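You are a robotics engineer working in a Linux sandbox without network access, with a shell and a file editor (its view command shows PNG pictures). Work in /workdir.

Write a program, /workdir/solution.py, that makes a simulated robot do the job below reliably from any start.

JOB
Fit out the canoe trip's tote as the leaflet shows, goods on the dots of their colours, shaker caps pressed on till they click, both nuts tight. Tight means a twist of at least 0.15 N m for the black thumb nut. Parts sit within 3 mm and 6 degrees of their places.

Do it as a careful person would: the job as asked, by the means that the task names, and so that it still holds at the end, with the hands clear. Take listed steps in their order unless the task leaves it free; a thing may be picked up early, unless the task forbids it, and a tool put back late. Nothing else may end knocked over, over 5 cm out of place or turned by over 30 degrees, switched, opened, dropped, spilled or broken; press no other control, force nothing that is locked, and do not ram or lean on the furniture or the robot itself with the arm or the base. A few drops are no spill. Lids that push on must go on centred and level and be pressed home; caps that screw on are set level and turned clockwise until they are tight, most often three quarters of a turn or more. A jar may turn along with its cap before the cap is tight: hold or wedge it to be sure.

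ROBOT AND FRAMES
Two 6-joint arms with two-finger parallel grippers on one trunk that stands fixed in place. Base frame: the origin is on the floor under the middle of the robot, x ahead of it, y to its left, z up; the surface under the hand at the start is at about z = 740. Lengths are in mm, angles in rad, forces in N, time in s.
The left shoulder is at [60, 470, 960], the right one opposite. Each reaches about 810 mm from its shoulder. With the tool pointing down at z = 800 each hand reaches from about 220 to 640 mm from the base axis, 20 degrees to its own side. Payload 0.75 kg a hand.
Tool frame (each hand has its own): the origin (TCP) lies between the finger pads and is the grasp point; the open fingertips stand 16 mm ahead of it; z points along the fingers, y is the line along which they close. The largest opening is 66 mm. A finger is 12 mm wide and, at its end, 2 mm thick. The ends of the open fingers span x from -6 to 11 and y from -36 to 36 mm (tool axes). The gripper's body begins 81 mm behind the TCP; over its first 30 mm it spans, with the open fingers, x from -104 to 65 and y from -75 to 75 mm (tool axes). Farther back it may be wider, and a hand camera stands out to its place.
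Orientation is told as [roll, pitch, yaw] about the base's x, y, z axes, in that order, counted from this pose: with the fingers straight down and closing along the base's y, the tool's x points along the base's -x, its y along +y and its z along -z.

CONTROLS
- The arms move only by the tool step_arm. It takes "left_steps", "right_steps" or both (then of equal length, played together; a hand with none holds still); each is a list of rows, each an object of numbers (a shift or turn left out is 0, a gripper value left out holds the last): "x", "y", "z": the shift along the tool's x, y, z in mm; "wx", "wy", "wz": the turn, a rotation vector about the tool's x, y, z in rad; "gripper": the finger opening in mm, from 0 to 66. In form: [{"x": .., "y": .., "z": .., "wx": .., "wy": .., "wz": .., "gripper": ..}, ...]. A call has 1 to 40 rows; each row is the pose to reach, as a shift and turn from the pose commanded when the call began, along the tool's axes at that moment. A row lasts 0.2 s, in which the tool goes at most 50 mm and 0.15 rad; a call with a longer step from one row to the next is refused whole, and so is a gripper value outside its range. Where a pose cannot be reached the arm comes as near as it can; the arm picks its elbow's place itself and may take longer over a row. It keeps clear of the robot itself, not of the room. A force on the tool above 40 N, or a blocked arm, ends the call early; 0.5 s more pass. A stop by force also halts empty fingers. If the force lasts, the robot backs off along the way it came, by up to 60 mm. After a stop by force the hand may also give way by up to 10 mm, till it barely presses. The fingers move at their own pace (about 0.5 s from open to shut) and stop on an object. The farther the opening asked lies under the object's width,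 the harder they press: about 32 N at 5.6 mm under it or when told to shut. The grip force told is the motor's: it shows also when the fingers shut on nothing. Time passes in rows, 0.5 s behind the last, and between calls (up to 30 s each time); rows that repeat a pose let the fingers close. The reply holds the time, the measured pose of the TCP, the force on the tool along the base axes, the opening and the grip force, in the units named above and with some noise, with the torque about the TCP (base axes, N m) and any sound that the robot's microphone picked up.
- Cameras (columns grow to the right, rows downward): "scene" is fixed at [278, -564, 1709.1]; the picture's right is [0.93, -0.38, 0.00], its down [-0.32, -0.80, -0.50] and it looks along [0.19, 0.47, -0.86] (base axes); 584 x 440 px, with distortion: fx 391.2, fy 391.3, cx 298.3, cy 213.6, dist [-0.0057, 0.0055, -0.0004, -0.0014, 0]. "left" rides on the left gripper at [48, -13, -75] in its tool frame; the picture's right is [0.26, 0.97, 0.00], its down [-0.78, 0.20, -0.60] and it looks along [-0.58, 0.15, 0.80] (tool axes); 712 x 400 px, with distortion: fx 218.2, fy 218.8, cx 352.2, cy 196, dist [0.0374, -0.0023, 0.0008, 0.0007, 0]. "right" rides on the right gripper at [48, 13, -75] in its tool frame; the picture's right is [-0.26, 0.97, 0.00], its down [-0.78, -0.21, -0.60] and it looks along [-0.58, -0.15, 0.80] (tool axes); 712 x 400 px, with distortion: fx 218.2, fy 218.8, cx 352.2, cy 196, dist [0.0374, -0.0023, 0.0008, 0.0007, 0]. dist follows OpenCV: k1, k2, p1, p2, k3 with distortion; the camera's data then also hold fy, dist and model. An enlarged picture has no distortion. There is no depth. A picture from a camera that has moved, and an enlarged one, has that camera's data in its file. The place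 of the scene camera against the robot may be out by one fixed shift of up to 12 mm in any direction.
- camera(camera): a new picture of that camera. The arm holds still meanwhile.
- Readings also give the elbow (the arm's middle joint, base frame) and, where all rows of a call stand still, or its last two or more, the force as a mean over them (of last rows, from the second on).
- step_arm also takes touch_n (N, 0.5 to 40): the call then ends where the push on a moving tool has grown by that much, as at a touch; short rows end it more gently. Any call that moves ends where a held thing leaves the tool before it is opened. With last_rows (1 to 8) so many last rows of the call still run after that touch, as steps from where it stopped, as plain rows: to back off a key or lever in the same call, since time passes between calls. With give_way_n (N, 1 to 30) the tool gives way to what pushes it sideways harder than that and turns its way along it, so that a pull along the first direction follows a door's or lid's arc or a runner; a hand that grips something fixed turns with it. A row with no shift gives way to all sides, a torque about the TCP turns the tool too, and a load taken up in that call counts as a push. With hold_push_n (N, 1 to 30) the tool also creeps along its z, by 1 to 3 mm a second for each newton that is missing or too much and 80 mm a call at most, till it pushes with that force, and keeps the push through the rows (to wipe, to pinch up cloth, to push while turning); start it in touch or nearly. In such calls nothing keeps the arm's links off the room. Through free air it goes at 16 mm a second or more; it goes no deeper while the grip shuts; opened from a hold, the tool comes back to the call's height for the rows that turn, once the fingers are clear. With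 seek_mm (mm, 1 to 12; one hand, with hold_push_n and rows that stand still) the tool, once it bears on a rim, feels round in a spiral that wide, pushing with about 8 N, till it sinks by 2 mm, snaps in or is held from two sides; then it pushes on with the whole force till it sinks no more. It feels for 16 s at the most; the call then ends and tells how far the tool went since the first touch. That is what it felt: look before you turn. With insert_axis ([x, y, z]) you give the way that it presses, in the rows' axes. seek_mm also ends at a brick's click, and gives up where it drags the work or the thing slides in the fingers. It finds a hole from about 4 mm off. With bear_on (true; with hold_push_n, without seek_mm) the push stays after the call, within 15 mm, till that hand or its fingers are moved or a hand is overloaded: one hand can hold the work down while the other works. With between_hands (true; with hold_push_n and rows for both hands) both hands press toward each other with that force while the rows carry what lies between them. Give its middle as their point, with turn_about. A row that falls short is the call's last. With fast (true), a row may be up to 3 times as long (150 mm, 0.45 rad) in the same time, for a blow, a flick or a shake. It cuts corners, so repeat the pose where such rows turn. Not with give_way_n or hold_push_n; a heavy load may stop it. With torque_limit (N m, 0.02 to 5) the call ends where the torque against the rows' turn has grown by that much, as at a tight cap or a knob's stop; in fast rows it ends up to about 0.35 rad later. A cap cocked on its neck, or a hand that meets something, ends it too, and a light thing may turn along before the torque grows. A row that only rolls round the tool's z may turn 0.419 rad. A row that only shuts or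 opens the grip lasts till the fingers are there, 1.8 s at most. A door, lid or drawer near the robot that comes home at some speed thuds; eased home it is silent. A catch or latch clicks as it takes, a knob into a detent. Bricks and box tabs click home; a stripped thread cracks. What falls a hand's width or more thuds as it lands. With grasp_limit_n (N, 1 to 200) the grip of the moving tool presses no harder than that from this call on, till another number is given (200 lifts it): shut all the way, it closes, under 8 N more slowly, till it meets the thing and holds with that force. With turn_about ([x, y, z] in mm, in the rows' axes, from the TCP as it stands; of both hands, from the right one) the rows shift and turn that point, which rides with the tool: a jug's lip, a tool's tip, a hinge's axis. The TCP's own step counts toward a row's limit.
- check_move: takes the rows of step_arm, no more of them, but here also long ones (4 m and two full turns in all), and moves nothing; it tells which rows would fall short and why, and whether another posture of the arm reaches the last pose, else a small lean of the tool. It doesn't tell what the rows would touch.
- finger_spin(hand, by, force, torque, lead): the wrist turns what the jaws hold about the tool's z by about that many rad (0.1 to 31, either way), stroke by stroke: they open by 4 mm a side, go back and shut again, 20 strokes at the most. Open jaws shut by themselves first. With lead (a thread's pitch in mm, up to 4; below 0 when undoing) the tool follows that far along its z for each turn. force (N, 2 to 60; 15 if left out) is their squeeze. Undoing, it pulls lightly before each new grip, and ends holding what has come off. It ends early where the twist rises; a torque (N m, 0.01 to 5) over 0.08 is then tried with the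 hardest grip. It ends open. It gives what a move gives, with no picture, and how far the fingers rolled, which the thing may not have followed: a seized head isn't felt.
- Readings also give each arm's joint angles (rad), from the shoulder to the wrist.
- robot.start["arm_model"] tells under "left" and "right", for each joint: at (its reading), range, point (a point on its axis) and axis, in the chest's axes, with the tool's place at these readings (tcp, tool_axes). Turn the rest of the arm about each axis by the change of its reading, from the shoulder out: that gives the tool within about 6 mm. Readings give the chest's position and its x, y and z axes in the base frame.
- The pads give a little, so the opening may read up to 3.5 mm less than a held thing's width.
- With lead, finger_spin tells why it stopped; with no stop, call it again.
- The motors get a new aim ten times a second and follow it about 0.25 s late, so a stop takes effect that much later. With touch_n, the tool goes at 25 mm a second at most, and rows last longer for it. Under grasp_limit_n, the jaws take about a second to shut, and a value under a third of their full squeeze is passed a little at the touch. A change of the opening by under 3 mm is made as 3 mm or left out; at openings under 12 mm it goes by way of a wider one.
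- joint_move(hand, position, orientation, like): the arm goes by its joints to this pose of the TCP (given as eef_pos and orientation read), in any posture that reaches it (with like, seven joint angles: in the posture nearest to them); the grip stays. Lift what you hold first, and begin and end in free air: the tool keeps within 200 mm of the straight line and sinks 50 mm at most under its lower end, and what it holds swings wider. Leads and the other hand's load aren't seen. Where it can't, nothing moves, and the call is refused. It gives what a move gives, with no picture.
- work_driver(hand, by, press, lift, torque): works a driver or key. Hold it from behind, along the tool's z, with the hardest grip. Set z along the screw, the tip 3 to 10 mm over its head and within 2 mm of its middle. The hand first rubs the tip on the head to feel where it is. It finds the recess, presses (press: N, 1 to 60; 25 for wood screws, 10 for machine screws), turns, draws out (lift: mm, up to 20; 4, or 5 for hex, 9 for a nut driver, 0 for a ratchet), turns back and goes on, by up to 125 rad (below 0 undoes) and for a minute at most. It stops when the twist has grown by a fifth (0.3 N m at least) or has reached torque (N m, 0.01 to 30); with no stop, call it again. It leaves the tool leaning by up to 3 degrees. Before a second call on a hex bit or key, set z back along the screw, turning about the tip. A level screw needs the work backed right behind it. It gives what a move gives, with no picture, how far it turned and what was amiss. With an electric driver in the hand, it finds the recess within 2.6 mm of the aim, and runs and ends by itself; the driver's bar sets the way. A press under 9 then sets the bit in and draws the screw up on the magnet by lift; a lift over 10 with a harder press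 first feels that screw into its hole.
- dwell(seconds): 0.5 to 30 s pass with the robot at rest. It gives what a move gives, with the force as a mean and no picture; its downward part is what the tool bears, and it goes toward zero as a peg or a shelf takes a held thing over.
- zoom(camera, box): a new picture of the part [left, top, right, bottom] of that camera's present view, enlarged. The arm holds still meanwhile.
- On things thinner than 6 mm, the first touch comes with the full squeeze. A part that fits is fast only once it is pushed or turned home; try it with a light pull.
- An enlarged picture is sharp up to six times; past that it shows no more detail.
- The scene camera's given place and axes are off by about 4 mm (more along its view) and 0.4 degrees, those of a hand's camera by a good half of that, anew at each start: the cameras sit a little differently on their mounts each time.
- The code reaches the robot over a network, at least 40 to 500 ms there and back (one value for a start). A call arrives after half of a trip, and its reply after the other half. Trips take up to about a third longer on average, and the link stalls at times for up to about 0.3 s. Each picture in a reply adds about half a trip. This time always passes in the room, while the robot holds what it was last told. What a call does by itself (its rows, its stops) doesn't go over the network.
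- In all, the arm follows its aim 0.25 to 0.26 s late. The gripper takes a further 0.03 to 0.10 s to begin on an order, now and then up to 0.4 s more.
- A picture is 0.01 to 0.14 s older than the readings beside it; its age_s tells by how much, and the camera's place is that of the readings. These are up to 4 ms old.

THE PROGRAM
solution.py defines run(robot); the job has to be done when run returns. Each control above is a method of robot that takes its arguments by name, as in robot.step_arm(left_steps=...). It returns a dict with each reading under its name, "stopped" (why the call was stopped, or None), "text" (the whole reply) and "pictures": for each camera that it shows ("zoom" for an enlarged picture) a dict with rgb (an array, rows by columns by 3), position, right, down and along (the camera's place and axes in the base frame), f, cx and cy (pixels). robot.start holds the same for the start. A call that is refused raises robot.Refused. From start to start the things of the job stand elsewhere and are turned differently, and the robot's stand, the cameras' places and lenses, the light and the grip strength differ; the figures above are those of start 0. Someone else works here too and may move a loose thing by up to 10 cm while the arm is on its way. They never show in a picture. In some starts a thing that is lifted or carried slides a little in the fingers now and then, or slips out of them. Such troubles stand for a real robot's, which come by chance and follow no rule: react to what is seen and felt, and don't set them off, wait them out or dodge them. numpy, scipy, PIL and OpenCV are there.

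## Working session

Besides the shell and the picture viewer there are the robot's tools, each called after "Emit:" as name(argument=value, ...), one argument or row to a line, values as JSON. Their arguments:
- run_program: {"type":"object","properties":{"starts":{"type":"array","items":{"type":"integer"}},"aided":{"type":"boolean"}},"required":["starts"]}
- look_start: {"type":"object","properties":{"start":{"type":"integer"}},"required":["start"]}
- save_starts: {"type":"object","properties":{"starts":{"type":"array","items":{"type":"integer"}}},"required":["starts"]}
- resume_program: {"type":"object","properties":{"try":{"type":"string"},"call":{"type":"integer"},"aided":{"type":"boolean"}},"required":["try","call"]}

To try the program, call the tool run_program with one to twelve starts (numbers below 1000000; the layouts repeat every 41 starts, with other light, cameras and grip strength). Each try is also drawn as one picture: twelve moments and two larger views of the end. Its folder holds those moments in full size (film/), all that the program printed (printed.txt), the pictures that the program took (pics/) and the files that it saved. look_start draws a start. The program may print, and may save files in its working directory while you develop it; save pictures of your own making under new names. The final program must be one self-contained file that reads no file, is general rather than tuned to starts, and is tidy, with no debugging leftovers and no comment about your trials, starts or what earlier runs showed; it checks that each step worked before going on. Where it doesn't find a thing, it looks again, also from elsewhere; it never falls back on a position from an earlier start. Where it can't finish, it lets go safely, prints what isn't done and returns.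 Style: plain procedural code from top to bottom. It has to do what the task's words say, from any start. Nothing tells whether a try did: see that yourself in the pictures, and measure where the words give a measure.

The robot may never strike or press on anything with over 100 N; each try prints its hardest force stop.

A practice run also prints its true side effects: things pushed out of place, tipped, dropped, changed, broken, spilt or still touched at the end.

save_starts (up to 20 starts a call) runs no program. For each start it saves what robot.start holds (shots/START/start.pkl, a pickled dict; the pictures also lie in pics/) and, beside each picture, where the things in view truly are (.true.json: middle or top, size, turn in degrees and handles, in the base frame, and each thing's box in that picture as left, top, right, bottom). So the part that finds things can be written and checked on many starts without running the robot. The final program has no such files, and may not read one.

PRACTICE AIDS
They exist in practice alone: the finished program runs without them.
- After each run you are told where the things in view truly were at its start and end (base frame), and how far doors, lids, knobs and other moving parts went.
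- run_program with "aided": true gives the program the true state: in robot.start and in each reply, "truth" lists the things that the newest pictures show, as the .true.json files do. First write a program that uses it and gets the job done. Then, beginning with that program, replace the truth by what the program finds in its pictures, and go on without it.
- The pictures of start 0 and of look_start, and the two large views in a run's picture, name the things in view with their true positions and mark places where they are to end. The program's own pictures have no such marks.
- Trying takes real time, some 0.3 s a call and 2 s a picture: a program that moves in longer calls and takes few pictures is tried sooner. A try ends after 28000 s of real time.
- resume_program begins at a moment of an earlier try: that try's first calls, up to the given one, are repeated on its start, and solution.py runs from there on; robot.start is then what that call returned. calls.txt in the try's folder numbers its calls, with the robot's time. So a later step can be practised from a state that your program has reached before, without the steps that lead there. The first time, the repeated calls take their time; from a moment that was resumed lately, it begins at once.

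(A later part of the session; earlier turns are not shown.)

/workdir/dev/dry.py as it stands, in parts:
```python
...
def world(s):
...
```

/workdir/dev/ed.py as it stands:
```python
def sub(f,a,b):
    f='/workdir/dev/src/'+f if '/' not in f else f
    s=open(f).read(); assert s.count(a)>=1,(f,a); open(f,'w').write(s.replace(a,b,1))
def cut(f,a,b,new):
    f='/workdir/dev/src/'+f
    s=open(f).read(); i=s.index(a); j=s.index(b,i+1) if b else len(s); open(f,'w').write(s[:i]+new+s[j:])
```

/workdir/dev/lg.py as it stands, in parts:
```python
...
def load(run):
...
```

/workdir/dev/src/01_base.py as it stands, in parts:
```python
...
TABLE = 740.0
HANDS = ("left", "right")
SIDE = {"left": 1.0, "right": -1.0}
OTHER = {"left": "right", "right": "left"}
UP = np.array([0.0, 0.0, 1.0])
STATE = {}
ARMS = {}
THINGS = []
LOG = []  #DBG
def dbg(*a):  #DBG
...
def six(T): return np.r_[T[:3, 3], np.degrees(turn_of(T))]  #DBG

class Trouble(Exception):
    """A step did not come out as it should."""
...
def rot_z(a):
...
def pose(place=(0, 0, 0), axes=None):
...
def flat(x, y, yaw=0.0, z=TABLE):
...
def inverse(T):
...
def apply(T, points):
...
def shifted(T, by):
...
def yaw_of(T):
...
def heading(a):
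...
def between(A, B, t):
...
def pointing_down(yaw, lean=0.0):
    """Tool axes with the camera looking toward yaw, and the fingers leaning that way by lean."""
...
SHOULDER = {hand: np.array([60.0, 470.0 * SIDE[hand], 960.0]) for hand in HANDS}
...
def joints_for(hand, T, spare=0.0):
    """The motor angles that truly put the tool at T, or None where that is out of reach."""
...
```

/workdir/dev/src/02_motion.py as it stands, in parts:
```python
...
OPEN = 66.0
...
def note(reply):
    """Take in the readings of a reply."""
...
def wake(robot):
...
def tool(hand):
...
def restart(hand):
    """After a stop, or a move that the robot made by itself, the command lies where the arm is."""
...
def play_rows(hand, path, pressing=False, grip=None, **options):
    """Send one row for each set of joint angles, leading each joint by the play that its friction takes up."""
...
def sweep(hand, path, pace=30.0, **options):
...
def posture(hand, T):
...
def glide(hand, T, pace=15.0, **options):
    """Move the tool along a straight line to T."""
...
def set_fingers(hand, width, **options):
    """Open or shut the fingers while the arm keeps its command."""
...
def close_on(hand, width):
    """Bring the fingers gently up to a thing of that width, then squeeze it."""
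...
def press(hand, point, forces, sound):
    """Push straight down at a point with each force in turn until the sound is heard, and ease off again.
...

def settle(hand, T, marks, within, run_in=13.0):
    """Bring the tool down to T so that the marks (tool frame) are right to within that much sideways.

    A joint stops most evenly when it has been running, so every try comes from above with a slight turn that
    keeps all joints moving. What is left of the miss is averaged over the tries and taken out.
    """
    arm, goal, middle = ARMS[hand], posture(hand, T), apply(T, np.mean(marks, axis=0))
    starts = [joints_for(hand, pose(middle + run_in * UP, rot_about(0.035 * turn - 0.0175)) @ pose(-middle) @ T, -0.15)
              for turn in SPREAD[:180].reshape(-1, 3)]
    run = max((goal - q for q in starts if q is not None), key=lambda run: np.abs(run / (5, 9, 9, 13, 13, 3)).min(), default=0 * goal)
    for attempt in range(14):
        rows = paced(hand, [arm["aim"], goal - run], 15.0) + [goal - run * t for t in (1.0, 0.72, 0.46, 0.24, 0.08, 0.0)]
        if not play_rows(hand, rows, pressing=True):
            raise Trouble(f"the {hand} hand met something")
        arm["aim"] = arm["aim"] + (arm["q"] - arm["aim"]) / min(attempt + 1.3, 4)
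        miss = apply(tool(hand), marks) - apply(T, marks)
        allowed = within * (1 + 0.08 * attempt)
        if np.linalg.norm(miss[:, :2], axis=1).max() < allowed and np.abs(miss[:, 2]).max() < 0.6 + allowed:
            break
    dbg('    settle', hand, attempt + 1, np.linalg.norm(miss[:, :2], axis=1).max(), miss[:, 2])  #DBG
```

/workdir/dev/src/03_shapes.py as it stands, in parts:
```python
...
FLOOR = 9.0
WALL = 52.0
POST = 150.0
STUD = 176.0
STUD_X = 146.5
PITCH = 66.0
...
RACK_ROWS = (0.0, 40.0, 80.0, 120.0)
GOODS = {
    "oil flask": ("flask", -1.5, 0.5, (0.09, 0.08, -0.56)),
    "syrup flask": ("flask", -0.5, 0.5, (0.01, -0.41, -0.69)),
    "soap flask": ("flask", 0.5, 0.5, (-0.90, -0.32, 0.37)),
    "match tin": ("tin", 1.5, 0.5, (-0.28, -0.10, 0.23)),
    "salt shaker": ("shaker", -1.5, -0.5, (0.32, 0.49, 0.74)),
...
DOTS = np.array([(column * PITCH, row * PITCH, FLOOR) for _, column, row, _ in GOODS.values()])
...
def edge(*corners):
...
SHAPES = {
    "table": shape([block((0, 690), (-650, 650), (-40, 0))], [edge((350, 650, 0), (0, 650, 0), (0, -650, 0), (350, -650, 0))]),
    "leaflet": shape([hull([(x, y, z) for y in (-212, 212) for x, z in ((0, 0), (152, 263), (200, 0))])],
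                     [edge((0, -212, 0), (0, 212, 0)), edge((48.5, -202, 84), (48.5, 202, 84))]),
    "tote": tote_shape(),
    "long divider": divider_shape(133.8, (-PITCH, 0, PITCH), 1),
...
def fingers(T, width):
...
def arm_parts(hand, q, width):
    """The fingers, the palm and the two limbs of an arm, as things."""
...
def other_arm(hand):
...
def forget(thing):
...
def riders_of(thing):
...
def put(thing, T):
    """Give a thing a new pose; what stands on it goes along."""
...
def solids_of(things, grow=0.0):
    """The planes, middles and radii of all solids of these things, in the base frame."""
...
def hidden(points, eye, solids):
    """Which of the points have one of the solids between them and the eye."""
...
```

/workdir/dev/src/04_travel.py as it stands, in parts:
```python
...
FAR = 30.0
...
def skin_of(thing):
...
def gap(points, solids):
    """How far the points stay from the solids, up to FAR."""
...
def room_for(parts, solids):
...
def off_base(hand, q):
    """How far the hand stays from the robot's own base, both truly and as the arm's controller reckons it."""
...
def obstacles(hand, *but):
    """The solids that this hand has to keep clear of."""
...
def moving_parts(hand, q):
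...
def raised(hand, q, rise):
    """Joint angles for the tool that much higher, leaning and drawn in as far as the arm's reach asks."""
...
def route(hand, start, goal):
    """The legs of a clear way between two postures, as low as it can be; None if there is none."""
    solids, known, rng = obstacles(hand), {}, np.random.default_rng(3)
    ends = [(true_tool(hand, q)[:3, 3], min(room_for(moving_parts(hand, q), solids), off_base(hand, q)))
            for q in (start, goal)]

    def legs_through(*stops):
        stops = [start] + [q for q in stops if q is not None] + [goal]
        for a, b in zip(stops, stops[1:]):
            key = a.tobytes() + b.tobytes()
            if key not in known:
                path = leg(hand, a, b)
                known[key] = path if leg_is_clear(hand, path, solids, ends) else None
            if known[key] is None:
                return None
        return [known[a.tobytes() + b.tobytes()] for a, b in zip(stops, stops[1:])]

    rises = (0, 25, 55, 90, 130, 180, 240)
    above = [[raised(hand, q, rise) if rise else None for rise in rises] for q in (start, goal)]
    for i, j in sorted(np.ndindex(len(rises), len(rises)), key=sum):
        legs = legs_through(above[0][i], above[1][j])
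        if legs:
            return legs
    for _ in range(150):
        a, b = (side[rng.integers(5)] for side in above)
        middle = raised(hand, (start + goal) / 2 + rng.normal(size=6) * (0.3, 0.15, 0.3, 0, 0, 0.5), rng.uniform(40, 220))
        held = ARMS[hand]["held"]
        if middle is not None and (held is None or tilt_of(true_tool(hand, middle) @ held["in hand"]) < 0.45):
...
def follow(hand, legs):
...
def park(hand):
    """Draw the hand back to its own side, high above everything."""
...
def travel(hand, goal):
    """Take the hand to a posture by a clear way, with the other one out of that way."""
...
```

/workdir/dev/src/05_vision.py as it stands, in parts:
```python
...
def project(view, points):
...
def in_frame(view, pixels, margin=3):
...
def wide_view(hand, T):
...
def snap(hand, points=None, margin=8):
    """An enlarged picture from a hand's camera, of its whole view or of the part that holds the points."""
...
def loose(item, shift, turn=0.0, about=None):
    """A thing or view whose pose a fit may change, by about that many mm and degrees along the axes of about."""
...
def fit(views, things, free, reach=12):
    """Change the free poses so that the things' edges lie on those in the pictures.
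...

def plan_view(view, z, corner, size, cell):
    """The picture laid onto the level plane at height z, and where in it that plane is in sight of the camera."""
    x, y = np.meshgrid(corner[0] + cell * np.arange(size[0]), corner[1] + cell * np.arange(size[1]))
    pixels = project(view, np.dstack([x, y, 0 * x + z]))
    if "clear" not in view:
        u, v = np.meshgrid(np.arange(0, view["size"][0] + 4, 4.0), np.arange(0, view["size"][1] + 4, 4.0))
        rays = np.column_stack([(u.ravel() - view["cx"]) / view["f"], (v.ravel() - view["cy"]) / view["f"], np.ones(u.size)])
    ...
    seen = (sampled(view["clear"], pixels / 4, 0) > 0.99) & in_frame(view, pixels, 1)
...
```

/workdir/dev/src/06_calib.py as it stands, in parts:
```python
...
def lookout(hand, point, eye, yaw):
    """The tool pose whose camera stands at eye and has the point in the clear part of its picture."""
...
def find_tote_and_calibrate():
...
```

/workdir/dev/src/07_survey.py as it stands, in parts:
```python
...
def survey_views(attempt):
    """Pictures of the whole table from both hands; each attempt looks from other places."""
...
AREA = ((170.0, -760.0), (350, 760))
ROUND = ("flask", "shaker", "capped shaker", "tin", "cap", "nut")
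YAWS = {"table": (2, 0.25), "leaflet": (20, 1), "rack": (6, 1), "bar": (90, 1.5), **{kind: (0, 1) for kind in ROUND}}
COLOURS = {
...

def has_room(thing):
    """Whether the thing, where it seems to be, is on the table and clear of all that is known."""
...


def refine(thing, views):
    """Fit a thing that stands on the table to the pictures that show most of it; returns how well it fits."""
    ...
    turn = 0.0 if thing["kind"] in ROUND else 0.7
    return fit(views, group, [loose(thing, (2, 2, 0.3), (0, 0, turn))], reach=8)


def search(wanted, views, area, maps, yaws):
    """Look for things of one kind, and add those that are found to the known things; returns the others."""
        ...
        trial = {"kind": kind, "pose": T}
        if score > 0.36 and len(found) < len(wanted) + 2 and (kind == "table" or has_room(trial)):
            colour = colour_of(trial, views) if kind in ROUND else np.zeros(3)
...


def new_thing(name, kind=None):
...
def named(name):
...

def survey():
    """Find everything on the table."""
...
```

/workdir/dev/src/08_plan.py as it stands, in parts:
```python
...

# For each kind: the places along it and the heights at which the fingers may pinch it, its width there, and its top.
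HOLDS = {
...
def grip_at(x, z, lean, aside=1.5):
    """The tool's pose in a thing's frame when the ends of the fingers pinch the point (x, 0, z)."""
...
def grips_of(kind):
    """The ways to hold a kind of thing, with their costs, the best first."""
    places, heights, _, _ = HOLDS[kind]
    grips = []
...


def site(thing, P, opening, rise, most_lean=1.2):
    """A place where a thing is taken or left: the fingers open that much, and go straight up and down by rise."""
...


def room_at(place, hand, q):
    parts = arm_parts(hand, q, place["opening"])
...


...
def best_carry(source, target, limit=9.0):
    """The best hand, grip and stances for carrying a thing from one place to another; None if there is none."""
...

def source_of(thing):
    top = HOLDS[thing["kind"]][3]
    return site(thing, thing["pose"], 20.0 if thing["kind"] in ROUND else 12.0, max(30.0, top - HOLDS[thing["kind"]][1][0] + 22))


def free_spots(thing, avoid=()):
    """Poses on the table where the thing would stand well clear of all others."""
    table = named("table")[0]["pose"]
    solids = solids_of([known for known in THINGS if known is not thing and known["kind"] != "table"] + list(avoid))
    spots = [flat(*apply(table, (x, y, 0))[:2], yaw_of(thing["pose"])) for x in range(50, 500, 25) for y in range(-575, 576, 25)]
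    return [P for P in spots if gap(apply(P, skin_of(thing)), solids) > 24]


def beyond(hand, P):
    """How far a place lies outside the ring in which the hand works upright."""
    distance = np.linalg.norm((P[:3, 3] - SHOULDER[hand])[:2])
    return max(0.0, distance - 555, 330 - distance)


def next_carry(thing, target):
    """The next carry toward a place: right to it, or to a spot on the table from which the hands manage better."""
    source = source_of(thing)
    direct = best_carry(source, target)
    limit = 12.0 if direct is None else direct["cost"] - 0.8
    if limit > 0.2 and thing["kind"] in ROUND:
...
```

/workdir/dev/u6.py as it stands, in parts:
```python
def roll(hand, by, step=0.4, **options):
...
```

```bash
cd /workdir/dev; python3 - <<'EOF'
from ed import *
# ---- motion
sub('02_motion.py','''def settle(hand''','''def roll(hand, by, step, **options):
    """Turn the wrist alone, clockwise as the hand sees it; returns whether it went all the way."""
    aim = ARMS[hand]["aim"]
    goal = aim + (0, 0, 0, 0, 0, -SIDE[hand] * by)
    return play_rows(hand, [*np.linspace(aim, goal, 2 + int(abs(by) / step))[1:], goal, goal], pressing=True, **options)


def settle(hand''')
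# ---- travel: keep high
sub('04_travel.py','''    rises = (0, 25, 55, 90, 130, 180, 240)
    above = [[raised(hand, q, rise) if rise else None for rise in rises] for q in (start, goal)]
''','''    rises, above = np.array([0, 25, 55, 90, 130, 180, 240]), []
    for q in (start, goal):
        lowest = min(apply(part["pose"], skin_of(part))[:, 2].min() for part in moving_parts(hand, q))
        least = max(0.0, TABLE + 125 - lowest) if np.linalg.norm(ends[0][0] - ends[1][0]) > 90 else 0.0
        above.append([raised(hand, q, rise) if rise else None for rise in least + rises])
''')
sub('04_travel.py','between two postures, as low as it can be;','between two postures, over all that stands on the table;')
# ---- survey
sub('07_survey.py','''YAWS = {"table": (2, 0.25), "leaflet": (20, 1), "rack": (6, 1), "bar": (90, 1.5), **{kind: (0, 1) for kind in ROUND}}''',
'''YAWS = {"table": (2, 0.25), "leaflet": (20, 1), "tote": (60, 1.5), "rack": (15, 1), "bar": (90, 1.5),
        **{kind: (0, 1) for kind in ROUND}}''')
cut('07_survey.py','def has_room','def refine','''def has_room(thing, T):
    """Whether the thing at T would be on the table and clear of all that is known."""
    points = skin_of(thing) * (0.8, 0.8, 0.8) + (0, 0, 1)
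    for table in named("table"):
        x, y, _ = apply(inverse(table["pose"]) @ T, (0, 0, 0))
        if x < (300 if thing["kind"] == "leaflet" else 5) or abs(y) > 645:
            return False
    others = [known for known in THINGS if known["kind"] != "table" and known is not thing and known.get("on") is not thing]
    return gap(apply(T, points), solids_of(others)) > 0


''')
sub('07_survey.py','has_room(trial)','has_room(wanted[0], T)')
sub('07_survey.py','''    return fit(views, group, [loose(thing, (2, 2, 0.3), (0, 0, turn))], reach=8)
''','''    return overall(fit(views, group, [loose(thing, (2, 2, 0.3), (0, 0, turn))], reach=8))
''')
cut('07_survey.py','def survey():',None,'''def survey(missing, views):
    """Find the missing things on the table, with more pictures from elsewhere as long as some don't show."""
    for attempt in range(3):
        views, maps = views + (survey_views(attempt) if attempt else []), {}
        for kind, (most, step) in YAWS.items():
            wanted = [thing for thing in missing if thing["kind"] == kind]
            if wanted:
                yaws = yaw_of(wanted[0]["pose"]) + np.radians(np.arange(-most, most + step / 2, step))
                missing = [thing for thing in missing if thing["kind"] != kind] + search(wanted, views, AREA, maps, yaws)
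        if not missing:
            return
    raise Trouble("not to be found: " + ", ".join(thing["name"] for thing in missing))


def find_all():
    """Find everything that the job needs, and what stands around it."""
    rack = new_thing("rack")
    for y in RACK_ROWS:
        THINGS.append(dict(new_thing("short divider" if y else "long divider"), on=rack, pose=flat(0, y, z=TABLE + 8)))
    missing = [new_thing("table"), new_thing("leaflet"), rack, new_thing("bar")]
    missing += [new_thing(name, kind) for name, (kind, *_) in GOODS.items()]
    survey(missing + [new_thing(name) for name in ["cap"] * 4 + ["nut"] * 2], survey_views(0))


def find_again():
    """Find anew all that stands loose on the table."""
    views = survey_views(0)
    missing = [thing for thing in THINGS if thing["kind"] in ROUND + ("bar",) and not thing.get("on")]
    for thing in missing:
        forget(thing)
    for thing in named("tote") + named("rack"):
        if (thing["kind"] == "tote" or riders_of(thing)) and refine(thing, views) < 0.4:
            missing.append(thing)
            forget(thing)
    survey(missing, views)


''')
sub('05_vision.py','''def plan_view''','''def overall(shares):
    """The share of all the edge points of several things that found an edge."""
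    shares = np.reshape(shares, (-1, 2))
    return shares[:, 0] @ shares[:, 1] / (shares[:, 1].sum() + 5)


def plan_view''')
# ---- plan
cut('08_plan.py','def site(','def room_at','''def site(thing, P, opening, rise, most_lean=1.2, among=None):
    """A place where a thing is taken or left: the fingers open that much, and go straight up and down by rise."""
    but = [known for known in among or THINGS if known is not thing]
    return {"thing": thing, "pose": P, "opening": min(OPEN, HOLDS[thing["kind"]][2] + opening), "rise": rise,
            "most lean": most_lean, "stances": {}, "solids": solids_of(but),
            "finger solids": solids_of([known for known in but if known["kind"] != "table"])}


def seat_site(thing, P, among=None):
    """The place of a thing in the tote."""
    return site(thing, P, 7.0, HOLDS[thing["kind"]][4], 0.0 if thing["kind"] == "nut" else 1.2, among)


''')
cut('08_plan.py','# For each kind','LEANS','''# For each kind: the places along it and the heights at which the fingers may pinch it, its width there, its top,
# and how high over its seat in the tote it is clear of all around.
HOLDS = {
    "long divider": ((-46, -33, -20, 20, 33, 46), (42,), 5.0, 60.0, 58.0),
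    "short divider": ((-44, -36, -28, -21, 21, 28, 36, 44), (42, 49), 5.0, 60.0, 75.0),
    "bar": ((-50, -25, 0, 25, 50), (9.5,), 24.0, 16.0, 41.0),
    "flask": ((0,), (66, 76), 48.6, 114.0, 72.0),
    "tin": ((0,), (66, 76), 46.6, 95.0, 72.0),
    "shaker": ((0,), (60, 67), 47.8, 84.0, 72.0),
    "capped shaker": ((0,), (60, 67), 47.8, 89.0, 72.0),
    "cap": ((0,), (10,), 47.6, 14.0, 35.0),
    "nut": ((0,), (8.5,), 27.3, 12.0, 30.0),
}
''')
sub('08_plan.py','places, heights, _, _ = HOLDS[kind]','places, heights, *_ = HOLDS[kind]')
cut('08_plan.py','def source_of','def beyond','''def source_of(thing):
    """The place from which a thing is to be taken."""
    if thing.get("on") is named("tote")[0]:
        return seat_site(thing, thing["pose"])
    top = HOLDS[thing["kind"]][3]
    return site(thing, thing["pose"], 12.0 if "divider" in thing["kind"] else 20.0, max(30.0, top - HOLDS[thing["kind"]][1][0] + 22))


def free_spots(thing, yaws=(0.0,)):
    """Poses on the table where the thing would stand well clear of all others."""
    table, skin_points = named("table")[0]["pose"], skin_of(thing)
    solids = solids_of([known for known in THINGS if known is not thing and known["kind"] != "table"])
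    spots = [table @ flat(x, y, yaw, 0.0) for x in range(45, 420, 25) for y in range(-575, 576, 25) for yaw in yaws]
    return [flat(*P[:2, 3], yaw_of(P)) for P in spots
            if on_table(apply(P, skin_points), 15, 430) and gap(apply(P, skin_points), solids) > 24]


def on_table(points, near, far):
    """Whether the points lie over the table, between these distances from its front edge."""
    x, y, _ = apply(inverse(named("table")[0]["pose"]), points).T
    return x.min() > near and x.max() < far and np.abs(y).max() < 625


''')
EOF
cat > src/09_handle.py <<'EOF'
# ---------------------------------------------------------------- looking, taking and leaving

def corners_of(thing):
    return apply(thing["pose"], np.vstack(SHAPES[thing["kind"]]["corners"]))


def around(P, half, height):
    return apply(P, [(a * half, b * half, z) for a in (-1, 1) for b in (-1, 1) for z in (0, height)])


def level(thing):
    put(thing, flat(*thing["pose"][:2, 3], yaw_of(thing["pose"])))


def fit_standing(views, thing, doubt=2.5):
    """Fit a thing that stands on the table, with all that is on it; raises Trouble if it isn't there."""
    level(thing)
    group = [thing] + [rider for rider in riders_of(thing)]
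    entry = loose(thing, (doubt, doubt, 0.3 if thing["kind"] == "bar" else 0.8), (0.15, 0.15, 0.0 if thing["kind"] in ROUND else 0.3 * doubt))
    shares = fit(views, group, [entry])
    dbg('    fit', thing['name'], overall(shares), sum(n for _, n in shares), 'moved', six(inverse(entry['first']) @ thing['pose']))  #DBG
    if overall(shares) < 0.42:
        put(thing, entry["first"])
        raise Trouble(f"the {thing['name']} isn't where it was")


def fit_upright(views, thing):
    """Fit a round thing that stands in the tote, by itself; returns the share of its edges that were found."""
    tote = thing["on"]["pose"]
    thing["pose"] = tote @ flat(*apply(inverse(tote), thing["pose"][:3, 3])[:2], z=FLOOR)
    entry = loose(thing, (2, 2, 0.3), (0.2, 0.2, 0))
    share = overall(fit(views, [thing], [entry]))
    dbg('    upright', thing['name'], share, thing['pose'][:3, 3] - entry['first'][:3, 3])  #DBG
    if share < 0.4:
        thing["pose"] = entry["first"]
    return share


def fit_held(views, hand, base=None):
    """Fit the thing in the hand, which may have slid in the fingers, and the one that it is going to."""
    held, T = ARMS[hand]["held"], tool(hand)
    items = [held] + [view for view in views if view["hand"] != hand] + ([] if base is None else [base])
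    if base is not None:
        level(base)
    firsts, best = [item["pose"] for item in items], None
    for slide in (1.5, 5.0):
        free = [loose(held, (slide, 0.3, slide), (0.3, slide, 0.3), T @ pose((0, 0, 10)))]
        free += [loose(view, 1.5, 0.3, T) for view in views if view["hand"] != hand]
        free += [] if base is None else [loose(base, (2, 2, 0.8), (0.15, 0.15, 0.6), pose((*T[:2, 3], TABLE)))]
        shares = fit(views, [held] + ([] if base is None else [base] + riders_of(base)), free)
        dbg('    held', held['name'], np.array(shares[0]), overall(shares[1:]), 'slid', six(inverse(T @ pose((0, 0, 10))) @ held['pose'] @ inverse(held['in hand']) @ pose((0, 0, 10))), 'base', six(inverse(free[-1]['about']) @ free[-1]['item']['pose'] @ inverse(free[-1]['first']) @ free[-1]['about']))  #DBG
        if best is None or overall(shares[:1]) > best[0] + 0.05:
            best = overall(shares[:1]), overall(shares[1:]), [item["pose"] for item in items]
        for item, first in zip(items, firsts):
            put(item, first)
        if best[0] > 0.68:
            break
    if base is not None and best[1] < 0.35:
        raise Trouble(f"the {base['name']} isn't where it was")
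    for item, fitted in zip(items, best[2]):
        put(item, fitted)
    held["in hand"] = inverse(T) @ held["pose"]


def watch(hand, points, toward, distance=280.0):
    """Move a free hand to where its camera sees as many of the points as it can, looking roughly along toward."""
    rng, middle, stands = np.random.default_rng(4), points.mean(0), []
    solids, blinds = obstacles(hand), solids_of(THINGS + other_arm(hand), -0.6)
    for _ in range(500):
        yaw, pitch = rng.uniform(-math.pi, math.pi), rng.uniform(0.5, 1.3)
        sight = math.cos(pitch) * heading(yaw) - math.sin(pitch) * UP
        eye = middle - sight * distance * rng.uniform(0.8, 1.5)
        T = lookout(hand, middle, eye, yaw + rng.normal() * 0.6)
        q = joints_for(hand, T, 0.1)
        if q is not None and T[2, 3] > TABLE + 190 and T[2, 2] < -0.45:
            view = wide_view(hand, T)
            seen = in_frame(view, project(view, points), 20) & ~hidden(points, eye, blinds) & ~hidden(points, eye, solids_of(fingers(T, OPEN), 2.0))
            stands.append((3 * seen.mean() + abs(sight @ toward) - np.linalg.norm(eye - middle) / distance, q))
    open_wide(hand)
    stands = [q for _, q in sorted(stands, key=lambda stand: -stand[0]) if room_for(moving_parts(hand, q), solids) >= FAR]
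    for q in stands[:6]:
        legs = route(hand, ARMS[hand]["aim"], q)
        if legs:
            return follow(hand, legs)
    raise Trouble(f"the {hand} hand finds no place to look from")


def open_wide(hand):
    if ARMS[hand]["width"] < OPEN - 3:
        set_fingers(hand, OPEN)


def grasp(thing, hand, grip, opening, rise, width):
    """Look at the thing from right above, and grip it where it is that wide."""
    arm = ARMS[hand]
    travel(hand, posture(hand, shifted(thing["pose"] @ grip, rise * UP)))
    open_wide(hand)
    views = [snap(hand, corners_of(thing), 15)]
    fit_standing(views, thing.get("on") or thing)
    if opening < OPEN - 3:
        set_fingers(hand, opening)
    T = thing["pose"] @ grip
    glide(hand, shifted(T, 12 * UP))
    settle(hand, T, [(0, 0, 10)], 0.6 if thing["kind"] == "nut" else 1.0)
    close_on(hand, width)
    dbg('  gripped', thing['name'], arm['width'], six(inverse(T) @ tool(hand)))  #DBG
    if abs(arm["width"] + 1.2 - width) > 3.0:
        set_fingers(hand, opening)
        glide(hand, shifted(T, rise * UP))
        raise Trouble(f"the {thing['name']} isn't in the fingers")
    seat = inverse(tool(hand)) @ thing["pose"]
    thing["in hand"] = shifted(seat, (0, -(seat @ grip @ (0, 0, 10, 1))[1], 0))
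    arm["held"] = thing


def take(thing, plan):
    """Grip the thing as planned, and lift it."""
    hand, place = plan["hand"], source_of(thing)
    thing["pose"] = plan["from"]["pose"]
    grasp(thing, hand, plan["grip"], place["opening"], place["rise"], HOLDS[thing["kind"]][2])
    thing.update(home=(thing["pose"], thing.get("on")), on=None)
    lift(hand, place["rise"])


def lift(hand, rise):
    if not glide(hand, shifted(tool(hand), rise * UP)):
        raise Trouble(f"the {hand} hand was stopped on its way up")


def let_go(hand, opening, rise):
    """Open the fingers and lift them straight off the thing."""
    set_fingers(hand, min(OPEN, opening))
    ARMS[hand]["held"] = None
    lift(hand, rise)


def over(hand, P, height):
    """The tool pose that holds the thing in the hand that high over the pose P."""
    return shifted(P @ inverse(ARMS[hand]["held"]["in hand"]), height * UP)


def hover(hand, P, height, marks, within):
    """Bring the held thing that high over P, with its marks right to within that much sideways."""
    settle(hand, over(hand, P, height), apply(ARMS[hand]["held"]["in hand"], marks), within)


def lower(hand, P, height, pace=6.0):
    """Push the held thing down to that height over P; returns how far over P it got."""
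    if not glide(hand, over(hand, P, height), pace, pressing=True):
        raise Trouble(f"the {hand} hand was stopped on its way down")
    dbg('    lower', height, six(inverse(P) @ ARMS[hand]['held']['pose']), ARMS[hand]['force'])  #DBG
    return ARMS[hand]["held"]["pose"][2, 3] - P[2, 3]


def off_by(thing, P, marks=((0, 0, 0),)):
    """How far the thing's marks lie from their places, sideways and in height."""
    miss = apply(thing["pose"], marks) - apply(P, marks)
    return np.linalg.norm(miss[:, :2], axis=1).max(), np.abs(miss[:, 2]).max()


def stand(hand, P, within):
    """Stand the held thing down at P; it is lifted and set down again while it lands too far off."""
    for attempt in range(5):
        hover(hand, P, 3, [(0, 0, 0)], 0.7 * within)
        height = lower(hand, P, -2.5, 4.0)
        if height > 4.0:
            raise Trouble(f"the {ARMS[hand]['held']['name']} doesn't go down")
        if off_by(ARMS[hand]["held"], P)[0] < within * (1 + 0.15 * attempt):
            return


def set_down(hand, P, base=None):
    """Stand the held thing at P, on the table or on the base that it came from."""
    thing = ARMS[hand]["held"]
    place = source_of(dict(thing, on=base))
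    travel(hand, posture(hand, over(hand, P, place["rise"])))
    fit_held([snap(hand, corners_of(thing), 15)], hand)
    if base is not None:
        hover(hand, P, place["rise"] - 12, [(0, 0, 0)], 0.6)
    lower(hand, P, 8, 12.0)
    lower(hand, P, -3, 4.0)
    let_go(hand, place["opening"], place["rise"])
    thing.update(on=base, pose=flat(*thing["pose"][:2, 3], yaw_of(thing["pose"]), P[2, 3]))


def fetch(thing, base, seat):
    """Bring the thing into the hand that can take it to its seat on the base; returns that hand and the seat as turned for it."""
    for _ in range(4):
        plan = next_carry(thing, seat_site(thing, base["pose"] @ seat))
        if plan is None:
            raise Trouble(f"no hand can bring the {thing['name']} to its place")
        dbg('plan', thing['name'], plan['hand'], plan['cost'], math.degrees(plan['lean']), plan.get('relay'), plan['to']['pose'][:2, 3])  #DBG
        turned = inverse(base["pose"]) @ plan["to"]["pose"]
        take(thing, plan)
        if not plan.get("relay"):
            return plan["hand"], turned
        set_down(plan["hand"], plan["to"]["pose"])
    raise Trouble(f"the {thing['name']} doesn't get to its place")


EOF
cat > src/10_arrange.py <<'EOF'
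# ---------------------------------------------------------------- bringing the tote within reach

ELBOW_ROOM = {"bar": 58.0, "cap": 40.0, "nut": 40.0}


def off_tote(thing, P, W):
    """How far the thing at P stands from the tote at W, seen from above."""
    x, y, _ = np.abs(apply(inverse(W) @ P, skin_of(thing))).T
    return np.minimum(np.hypot(np.maximum(x - 139.5, 0), np.maximum(y - 73.5, 0)),
                      np.hypot(np.maximum(x - 153.5, 0), np.maximum(y - 13, 0))).min()


def in_the_way(thing, P, stops):
    """Whether the thing at P would be touched by the tote on its way, or be too near it at its last stop."""
    return (off_tote(thing, P, stops[-1]) < ELBOW_ROOM.get(thing["kind"], 15.0)
            or any(off_tote(thing, P, W) < 15 for W in stops[1:-1]))


def stops_to(W):
    return [between(named("tote")[0]["pose"], W, t) for t in np.linspace(0, 1, 8)]


def blockers_of(stops):
    return [thing for thing in THINGS if thing["kind"] in ROUND + ("bar",) and not thing.get("on")
            and in_the_way(thing, thing["pose"], stops)]


def drag_grip(stops):
    """The hand and the grip on a long wall with which the tote can be slid through the stops; None if there are none."""
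    tote, blockers = named("tote")[0], blockers_of(stops)
    solids = solids_of([thing for thing in THINGS if not any(thing is one for one in blockers + [tote])])
    choices = [(lean, x, y, turn) for lean in np.radians(range(-30, 31, 10)) for x in (-95, -45, -20, 20, 45, 95)
               for y in (-68.5, 68.5) for turn in (0.0, math.pi)]
    for lean, x, y, turn in sorted(choices, key=lambda choice: choice[0] ** 2 + (choice[1] / 250) ** 2):
        grip = flat(x, y, turn, 0.0) @ grip_at(0, 40, lean)
        if gap(apply(grip, skin_of({"kind": "left palm"})), solids_of([dict(tote, pose=np.eye(4))])) < 8:
            continue
        for hand in HANDS:
            tools = [shifted(stops[0] @ grip, 60 * UP)] + [W @ grip for W in stops] + [shifted(stops[-1] @ grip, 60 * UP)]
            path = [joints_for(hand, T, 0.08) for T in tools]
            if (all(q is not None for q in path) and np.abs(np.diff(path, axis=0)).max() < 0.8
                    and all(min(room_for(arm_parts(hand, q, 30.0)[:3], solids), off_base(hand, q)) > 8 for q in path)):
                return hand, grip
    return None


def work_cost(W, sources, limit):
    """How awkward the hardest steps would be with the tote at W; more than limit if they can't be done."""
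    among = [dict(named("tote")[0], pose=W)] + named("leaflet")
    far = np.sign(W[0, 1]) * PITCH / 2
    jobs = [("nut", flat(x, 0, 0, POST + 16)) for x in (-STUD_X, STUD_X)]
    jobs += [("short divider", flat(-np.sign(W[1, 0]) * PITCH, 0, math.pi / 2, FLOOR)), ("long divider", flat(0, 0, 0, FLOOR))]
    jobs += [("bar", flat(0, 0, 0, POST))] + [("flask", flat(x, far, 0, FLOOR)) for x in (-PITCH / 2, PITCH / 2)]
    total = 0.0
    for kind, seat in jobs:
        target = seat_site({"kind": kind}, W @ seat, among)
        plan = best_carry(sources.get(kind, target), target, limit - total)
        if plan is None:
            return limit + 1
        total += plan["cost"]
    return total


def work_place():
    """The pose for the tote that makes the job easiest, counting the trouble of getting it there."""
    now, edge_x = named("tote")[0]["pose"], named("table")[0]["pose"][0, 3]
    square = math.copysign(math.pi / 2, yaw_of(now))
    fixed = [thing for thing in THINGS if thing["kind"] in ("rack", "leaflet") or "divider" in thing["kind"]]
    sources = {name: source_of(named(name)[0]) for name in ("long divider", "short divider")}
    places = [flat(edge_x + x, y, square + turn) for x in range(95, 270, 20) for y in range(-70, 111, 20)
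              for turn in np.radians((0, -12, -24, 12))]
    choices = [(0.4 * len(blockers_of(stops_to(now))), now)]
    for W in places:
        studs = apply(W, [(-STUD_X, 0, 0), (STUD_X, 0, 0)])
        if (max(min(np.linalg.norm((stud - SHOULDER[hand])[:2]) for hand in HANDS) for stud in studs) < 550
                and on_table(apply(W, skin_of({"kind": "tote"})), 15, 430)):
            stops = stops_to(W)
            if all(off_tote(thing, thing["pose"], stop) > 10 for thing in fixed for stop in stops[2:]):
                choices.append((0.5 + 0.4 * len(blockers_of(stops)) + np.linalg.norm(W[:3, 3] - now[:3, 3]) / 1000, W))
    limit, best = 9.0, None
    for bother, W in sorted(choices, key=lambda choice: choice[0] + np.linalg.norm(choice[1][:2, 3] - (390, 50)) / 100):
        cost = bother + work_cost(W, sources, limit - bother) if bother < limit else limit
        if cost < limit and (W is now or drag_grip(stops_to(W))):
            limit, best = cost, W
    if best is None:
        raise Trouble("there is no place for the tote where the hands reach all of it")
    dbg('work place', len(choices), limit, best[:2, 3], math.degrees(yaw_of(best)), best is now)  #DBG
    return best


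def aside_plan(thing, stops):
    """The best carry of a thing to a free spot out of the tote's way."""
    source, W = source_of(thing), stops[-1]
    spots = [P for P in free_spots(thing, (0.0, math.pi / 2) if thing["kind"] == "bar" else (0.0,))
             if not in_the_way(thing, P, stops) and off_tote(thing, P, W) > ELBOW_ROOM.get(thing["kind"], 15.0) + 12]
    spots.sort(key=lambda P: np.linalg.norm(P[:3, 3] - thing["pose"][:3, 3]) + 5 * min(beyond(hand, P) for hand in HANDS))
    best, limit = None, 6.0
    for number, P in enumerate(spots[:60]):
        plan = best_carry(source, dict(source, pose=P, stances={}), limit - 0.02 * number)
        if plan:
            best, limit = plan, plan["cost"] + 0.02 * number
    if best is None:
        raise Trouble(f"there is no room to put the {thing['name']} aside")
    return best


def drag_tote(W):
    """Slide the tote over the table to W by one of its long walls."""
    tote = named("tote")[0]
    found = drag_grip(stops_to(W))
    if found is None:
        raise Trouble("no hand can slide the tote")
    hand, grip = found
    dbg('drag', hand, six(grip))  #DBG
    grasp(tote, hand, grip, 30.0, 60.0, 10.0)
    went = sweep(hand, [posture(hand, over(hand, stop, 1.5)) for stop in stops_to(W)], 8.0)
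    level(tote)
    let_go(hand, 30.0, 60.0)
    if not went:
        raise Trouble("the tote doesn't slide")
    watch(hand, apply(tote["pose"], DOTS), 0 * UP)
    fit_standing([snap(hand, corners_of(tote))], tote, 6.0)


def arrange():
    """Bring the tote to where the hands reach all of it, and move aside what is in its way."""
    tote, W = named("tote")[0], work_place()
    for _ in range(8):
        there = off_by(tote, W, [(-STUD_X, 0, 0), (STUD_X, 0, 0)])[0] < 7
        stops = stops_to(tote["pose"] if there else W)
        blockers = blockers_of(stops)
        if blockers:
            plan = aside_plan(blockers[0], stops)
            dbg('aside', blockers[0]['name'], plan['hand'], plan['cost'], six(plan['to']['pose']))  #DBG
            take(blockers[0], plan)
            set_down(plan["hand"], plan["to"]["pose"])
        elif there:
            return
        else:
            drag_tote(W)


EOF
git init -q . 2>/dev/null; rm src/10_steps.py
cat > src/11_steps.py <<'EOF'
# ---------------------------------------------------------------- the steps of the leaflet

def slot_in(thing, seat, half, mouth):
    """Lower a divider or the bar into its guides, which begin at the height mouth, while the other hand watches."""
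    tote, high = named("tote")[0], HOLDS[thing["kind"]][4]
    hand, seat = fetch(thing, tote, seat)
    P, ends = tote["pose"] @ seat, [(-half, 0, 0), (half, 0, 0)]
    turns = (0.3, -0.3, 0.0) if thing["kind"] == "long divider" else (0.0,)
    turn = next((turn for turn in turns if joints_for(hand, over(hand, P @ pose(axes=rot_z(turn)), high), -0.05) is not None), 0.0)
    travel(hand, posture(hand, over(hand, P @ pose(axes=rot_z(turn)), high)))
    marks = apply(P, [(x, 0, z) for x in np.linspace(-half - 10, half + 10, 5) for z in (mouth + 3, high + HOLDS[thing["kind"]][3])])
    watch(OTHER[hand], marks, P[:3, 1])

    def look():
        fit_held([snap(hand, np.vstack([around(tote["pose"] @ seat, 70, 60), around(tote["pose"], 70, 60), corners_of(thing)])),
                  snap(OTHER[hand], marks, 25)], hand, tote)
        return tote["pose"] @ seat

    if turn:
        glide(hand, over(hand, look(), high))
    for _ in range(5):
        P = look()
        glide(hand, over(hand, P, high))
        hover(hand, P, mouth + 3, ends, 0.6)
        if lower(hand, P, mouth - 12, 4.0) < mouth - 5 and lower(hand, P, 8) < 16:
            if lower(hand, P, -3, 4.0) > 2:
                press(hand, apply(tool(hand), (0, 0, 10)), (10,), "")
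            P = look()
            dbg('  seated', thing['name'], off_by(thing, P, ends))  #DBG
            if max(off_by(thing, P, ends)) < 2.5:
                let_go(hand, HOLDS[thing["kind"]][2] + 8, 40)
                thing.update(on=tote, pose=P)
                return
        glide(hand, over(hand, P, high))
    raise Trouble(f"the {thing['name']} doesn't go in")


def put_long_divider():
    slot_in(named("long divider")[0], flat(0, 0, z=FLOOR), 133.8, WALL - FLOOR)


def put_short_divider(number):
    """The short dividers go in from the right to the left."""
    x = (number - 1) * PITCH * np.sign(named("tote")[0]["pose"][1, 0])
    divider = next(thing for thing in named("short divider") if thing["on"] is not named("tote")[0])
    slot_in(divider, flat(x, 0, math.pi / 2, FLOOR), 67.9, 60.0)


def dot_of(good):
    return pose(DOTS[list(GOODS).index(good["name"])])


def sits_on_dot(hand, good):
    """Look at a thing that the hand has just left in the tote; returns whether it stands on its dot."""
    tote = named("tote")[0]
    open_wide(hand)
    views = [snap(hand, around(good["pose"], 60, 110))]
    fit_standing(views, tote)
    if fit_upright(views, good) < 0.4:
        watch(hand, around(good["pose"], 25, 90) + 50 * UP, 0 * UP, 220.0)
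        views = [snap(hand, around(good["pose"], 60, 110))]
        fit_standing(views, tote)
        fit_upright(views, good)
    dbg('  on dot', good['name'], off_by(good, tote['pose'] @ dot_of(good))[0])  #DBG
    return off_by(good, tote["pose"] @ dot_of(good))[0] < 1.9


def put_good(name):
    """Stand one of the goods on its dot, and set it right as long as the picture shows it off."""
    tote, good = named("tote")[0], named(name)[0]
    for _ in range(4):
        hand, seat = fetch(good, tote, dot_of(good))
        travel(hand, posture(hand, over(hand, tote["pose"] @ seat, 72)))
        fit_held([snap(hand, np.vstack([around(tote["pose"] @ seat, 60, 60), corners_of(good)]))], hand, tote)
        P = tote["pose"] @ seat
        glide(hand, over(hand, P, 68))
        glide(hand, over(hand, P, 15), 10.0)
        stand(hand, P, 1.1)
        let_go(hand, HOLDS[good["kind"]][2] + 7, 70)
        good["on"] = tote
        if sits_on_dot(hand, good):
            return
    raise Trouble(f"the {name} doesn't stay on its dot")


def put_cap(name):
    """Set the nearest cap on a shaker and press it till it snaps."""
    tote, shaker = named("tote")[0], named(name)[0]
    if shaker["kind"] == "capped shaker":
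        return put_good(name)
    cap = min(named("cap"), key=lambda cap: np.linalg.norm(cap["pose"][:2, 3] - (250, 0)))
    hand, seat = fetch(cap, shaker, pose((0, 0, 76)))
    travel(hand, posture(hand, over(hand, shaker["pose"] @ seat, 35)))
    for _ in range(4):
        views = [snap(hand, np.vstack([around(shaker["pose"] @ seat, 60, 10), corners_of(cap)]))]
        fit_held(views, hand, tote)
        fit_upright(views, shaker)
        P = shaker["pose"] @ seat
        glide(hand, over(hand, P, 23))
        hover(hand, P, 10, [(0, 0, 0)], 0.6)
        if lower(hand, P, -1, 3.0) < 5 and press(hand, cap["pose"][:3, 3], (14, 18, 22, 26, 30), "snap"):
            break
        glide(hand, over(hand, P, 35))
    else:
        raise Trouble(f"the cap doesn't snap onto the {name}")
    let_go(hand, 56, 50)
    forget(cap)
    shaker["kind"] = "capped shaker"
    if not sits_on_dot(hand, shaker):
        put_good(name)


def put_bar():
    slot_in(named("bar")[0], flat(0, 0, z=POST), STUD_X, STUD - POST)


def twist(hand):
    """The torque with which the hand turns clockwise, friction included."""
    return -ARMS[hand]["torque"] @ tool(hand)[:3, 2]


def tighten(hand, idle):
    """Turn on in small steps; returns whether the twist grew to that of a tight nut."""
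    twists = []
    while len(twists) < 11 and SIDE[hand] * ARMS[hand]["aim"][5] > -2.85:
        roll(hand, 0.05, 0.03)
        twists.append(twist(hand) - idle)
        dbg('    twist', twists[-1], idle)  #DBG
        if min(twists[-2:]) > 0.23 or len(twists) >= 4 and min(twists[-4:]) > 0.18:
            return True
        if len(twists) >= 3 and max(twists) < 0.07:
            break
    return False


def run_down(hand, P):
    """Turn the nut at P down, stroke by stroke with the wrist alone, until it is tight."""
    arm, idles, turned = ARMS[hand], [], 0.0
    for _ in range(12):
        while 2.3 + SIDE[hand] * arm["aim"][5] > 0.1:
            before = arm["q"][5]
            went = roll(hand, min(2.3 + SIDE[hand] * arm["aim"][5], 1.7), 0.15, torque_limit=0.1)
            turned += abs(arm["q"][5] - before)
            dbg('    turned', turned, went, twist(hand), apply(tool(hand), (0, 0, 10)) - P[:3, 3], arm['width'])  #DBG
            idles.append(twist(hand))
            if arm["width"] < 22:
                raise Trouble("the nut left the fingers")
            if (not went or twist(hand) > np.median(idles) + 0.08) and tighten(hand, np.median(idles)):
                return turned
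        set_fingers(hand, 40.0)
        roll(hand, SIDE[hand] * arm["aim"][5] - 2.75, 0.4)
        T = pose(P[:3, 3] + 9.5 * UP, pointing_down(yaw_of(tool(hand)) + math.pi)) @ pose((0, 0, -10))
        settle(hand, T, [(0, 0, 10)], 1.0)
        close_on(hand, 27.3)
    raise Trouble("the nut doesn't get tight")


def put_nut(x):
    """Start a nut on the stud at x, and screw it tight."""
    tote = named("tote")[0]
    seat = flat(x, 0, z=POST + 16)
    nut = min((nut for nut in named("nut") if not nut.get("on")),
              key=lambda nut: np.linalg.norm(nut["pose"][:3, 3] - apply(tote["pose"], (-x, 0, 0))) * -1)
    hand, seat = fetch(nut, tote, seat)
    arm = ARMS[hand]
    seat = seat @ pose(axes=rot_z(2.3 - SIDE[hand] * posture(hand, over(hand, tote["pose"] @ seat, 30))[5]))
    for _ in range(4):
        T = over(hand, tote["pose"] @ seat, 30)
        aside = shifted(T, 28 * heading(math.atan2(*(SHOULDER[hand] - T[:3, 3])[1::-1])))
        travel(hand, posture(hand, aside))
        fit_held([snap(hand, np.vstack([around(tote["pose"] @ seat, 45, 10), corners_of(nut)]))], hand, tote)
        P = tote["pose"] @ seat
        glide(hand, over(hand, P, 25))
        hover(hand, P, 12, [(0, 0, 0)], 0.5)
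        lower(hand, P, 5, 3.0)
        roll(hand, 2.3 + SIDE[hand] * arm["aim"][5], 0.15)
        fit_held([snap(hand, np.vstack([around(P, 45, 10), corners_of(nut)]))], hand, tote)
        aside, height = off_by(nut, tote["pose"] @ seat)
        dbg('  started', aside, height)  #DBG
        if aside < 1.5 and height < 8.0:
            break
        roll(hand, SIDE[hand] * arm["aim"][5] - 2.3, 0.3)
        lift(hand, 20)
    else:
        raise Trouble("the nut doesn't start on its stud")
    arm["held"] = None
    nut.update(on=tote, pose=tote["pose"] @ seat)
    dbg('  tight after', run_down(hand, nut["pose"]))
    let_go(hand, 45, 30)


# ---------------------------------------------------------------- the job

def free_hands():
    """Put back what a hand still holds, and take both hands up and away."""
    for hand in HANDS:
        arm = ARMS[hand]
        held = arm["held"]
        if held is not None and "home" in held and arm["width"] > HOLDS[held["kind"]][2] - 4:
            set_down(hand, *held["home"])
        arm["held"] = None
        if arm["width"] < OPEN - 3:
            set_fingers(hand, min(OPEN, arm["width"] + 10))
        higher = raised(hand, arm["q"], 60.0)
        if higher is not None and tool(hand)[2, 3] < TABLE + 230:
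            sweep(hand, [higher], 15.0)
        open_wide(hand)
    for hand in HANDS:
        park(hand)


def steps():
    """The steps in the leaflet's order, as (what it is for, function, arguments)."""
    inner_first = sorted(GOODS, key=lambda name: (-GOODS[name][2], abs(GOODS[name][1])))
    return ([("the tote's place", arrange, ()), ("the long divider", put_long_divider, ())]
            + [(f"short divider {number + 1}", put_short_divider, (number,)) for number in range(3)]
            + [(f"the {name}", put_good, (name,)) for name in inner_first]
            + [(f"the {name}'s cap", put_cap, (name,)) for name in inner_first[4:]]
            + [("the bar", put_bar, ()), ("the first nut", put_nut, (-STUD_X,)), ("the second nut", put_nut, (STUD_X,))])


def carry_out(step, arguments):
    """Do a step; after a mishap, look where everything is and do it again."""
    for tries_left in range(3, -1, -1):
        try:
            return step(*arguments)
        except Trouble as trouble:
            print(f"Mishap: {trouble}.")
            dbg('TROUBLE', trouble, traceback.format_exc().split('\n')[-5:-4]); keep(f'trouble{STATE["calls"] - 1}')  #DBG
            if not tries_left or STATE.get('strict'):
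                raise
            free_hands()
            find_again()


def run(robot):
    wake(robot)
    to_do = steps()
    try:
        find_tote_and_calibrate()
        find_all()
        while to_do:
            keep(f'k{len(steps()) - len(to_do)}')  #DBG
            carry_out(*to_do[0][1:])
            to_do.pop(0)
    except (Trouble, robot.Refused) as trouble:
        print(f"Stopped, since {trouble}. Not done: " + ", ".join(name for name, *_ in to_do) + ".")
    try:
        free_hands()
    except (Trouble, robot.Refused) as trouble:
        print(f"The hands aren't drawn back, since {trouble}.")
EOF
cat > ulib.py <<'EOF'


def restore(robot, path):
    wake(robot)
    arms, things = pickle.load(open(path, 'rb'))[:2]
    for h in HANDS:
        for k in ('trim', 'stand', 'bias', 'looks', 'held'): ARMS[h][k] = arms[h][k]
    THINGS[:] = things
    STATE['calls'] = -1
    note(robot.start)
    for h in HANDS:
        restart(h)
        if np.abs(arms[h]['q'] - ARMS[h]['q']).max() < 0.01: ARMS[h].update(aim=arms[h]['aim'], slack=arms[h]['slack'])
        else: dbg('state differs', h)


def keep(name):
    pickle.dump((ARMS, THINGS, STATE['calls']), open(name + '.pkl', 'wb')); dbg('KEEP', name)


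def test(robot, path, fn):
    restore(robot, path)
    try: fn()
    except Exception: dbg(traceback.format_exc()[-900:])
    finally: pickle.dump(LOG, open('log.pkl', 'wb'))


def go_on(first, last=99):
    for k, (name, step, arguments) in enumerate(steps()):
        if first <= k <= last:
            keep(f'k{k}'); carry_out(step, arguments)
    keep('end')
    free_hands()


whole_run = run
def run(robot):
    try: whole_run(robot)
    except Exception: dbg(traceback.format_exc()[-900:]); print('CRASH')
    finally: pickle.dump(LOG, open('log.pkl', 'wb'))
EOF
./build.sh ulib.py
cat > dry2.py <<'EOF'
from dry import *
for a in sys.argv[1:]:
    s=int(a); world(s); t0=time.time()
    if s<10:
        THINGS[:]=pickle.load(open(f'/workdir/runs/014_start{s}/state2.pkl','rb'))[1]
    else:
        for t in THINGS:
            if 'divider' in t['kind']: t['on']=named('rack')[0]
    tote=named('tote')[0]; print('start',s,six(tote['pose']).round(0)[[0,1,5]],end=' ')
    try:
        W=work_place(); print('   %.0fs'%(time.time()-t0),end=' ')
        st=stops_to(W)
        for b in blockers_of(st):
            p=aside_plan(b,st); print('aside',b['name'],six(b['pose']).round(0)[[0,1,5]],p['hand'],round(p['cost'],1),six(p['to']['pose']).round(0)[[0,1,5]],end=' '); b['pose']=p['to']['pose']
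        print(drag_grip(st) and six(drag_grip(st)[1]).round(0),'%.0fs'%(time.time()-t0),flush=True)
    except Trouble as e: print(e)
EOF
python3 dry2.py 0 1 2 3 4 5 6 7 8 9
```

```text
2130 ../solution.py
start 0 [445. -40. -89.] work place 85 1.35 [351.56, 10.0] -90.0 False
   3s there is no room to put the bar aside
start 1 [463.   2.  87.] work place 95 1.61 [396.3, 30.0] 90.0 False
   3s aside bar [340.  24.  84.] left 0.4 [459. 398.  -0.] [-18.  68.  50.   0. 180.   0.] 4s
start 2 [478.  42.  49.] work place 183 0.94 [432.11, 70.0] 90.0 False
   2s [-18.  68.  50.   0. 180.   0.] 2s
start 3 [559.   2. 127.] work place 43 1.56 [405.99, 30.0] 90.0 False
   2s aside bar [360.   6.  84.] left 0.0 [506. 399.  -0.] [  94.   68.   50. -180.    0.    0.] 2s
start 4 [428.  56. -91.] work place 203 0.97 [427.8, 56.18] -90.55 True
   2s aside bar [283.  83. -87.] left 0.0 [401. 526.   0.] [-18. -68.  50.   0. 180.   0.] 2s
start 5 [429.  12. -91.] work place 208 1.3 [381.05, 50.0] -78.0 False
   6s aside bar [284.  41.  88.] left 0.0 [403. 451.  -0.] [-18. -68.  50.   0. 180.   0.] 6s
start 6 [601.  74. 106.] work place 60 1.46 [429.2, 70.0] 90.0 False
   2s aside bar [390.  25. -79.] left 0.0 [565. 445.  -1.] [  23.   68.   50.   -0. -170.   -0.] 2s
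start 7 [408.  78. -86.] work place 204 1.24 [407.52, 78.38] -85.85 True
   5s aside bar [268.  51. -86.] left 0.0 [400. 479.   0.] [-18. -68.  50.   0. 180.   0.] 6s
start 8 [458.  23. -92.] work place 79 1.81 [395.34, 10.0] -102.0 False
   4s aside bar [331. -26. -89.] left 0.3 [453. 446.   0.] [-18. -68.  50.   0. 180.   0.] 4s
start 9 [488. -23.  82.] work place 39 1.95 [400.5, -30.0] 78.0 False
   2s aside bar [338. -49. -88.] left 0.0 [458. 452.   0.] [-18.  68.  50.   0. 180.   0.] 2s
```

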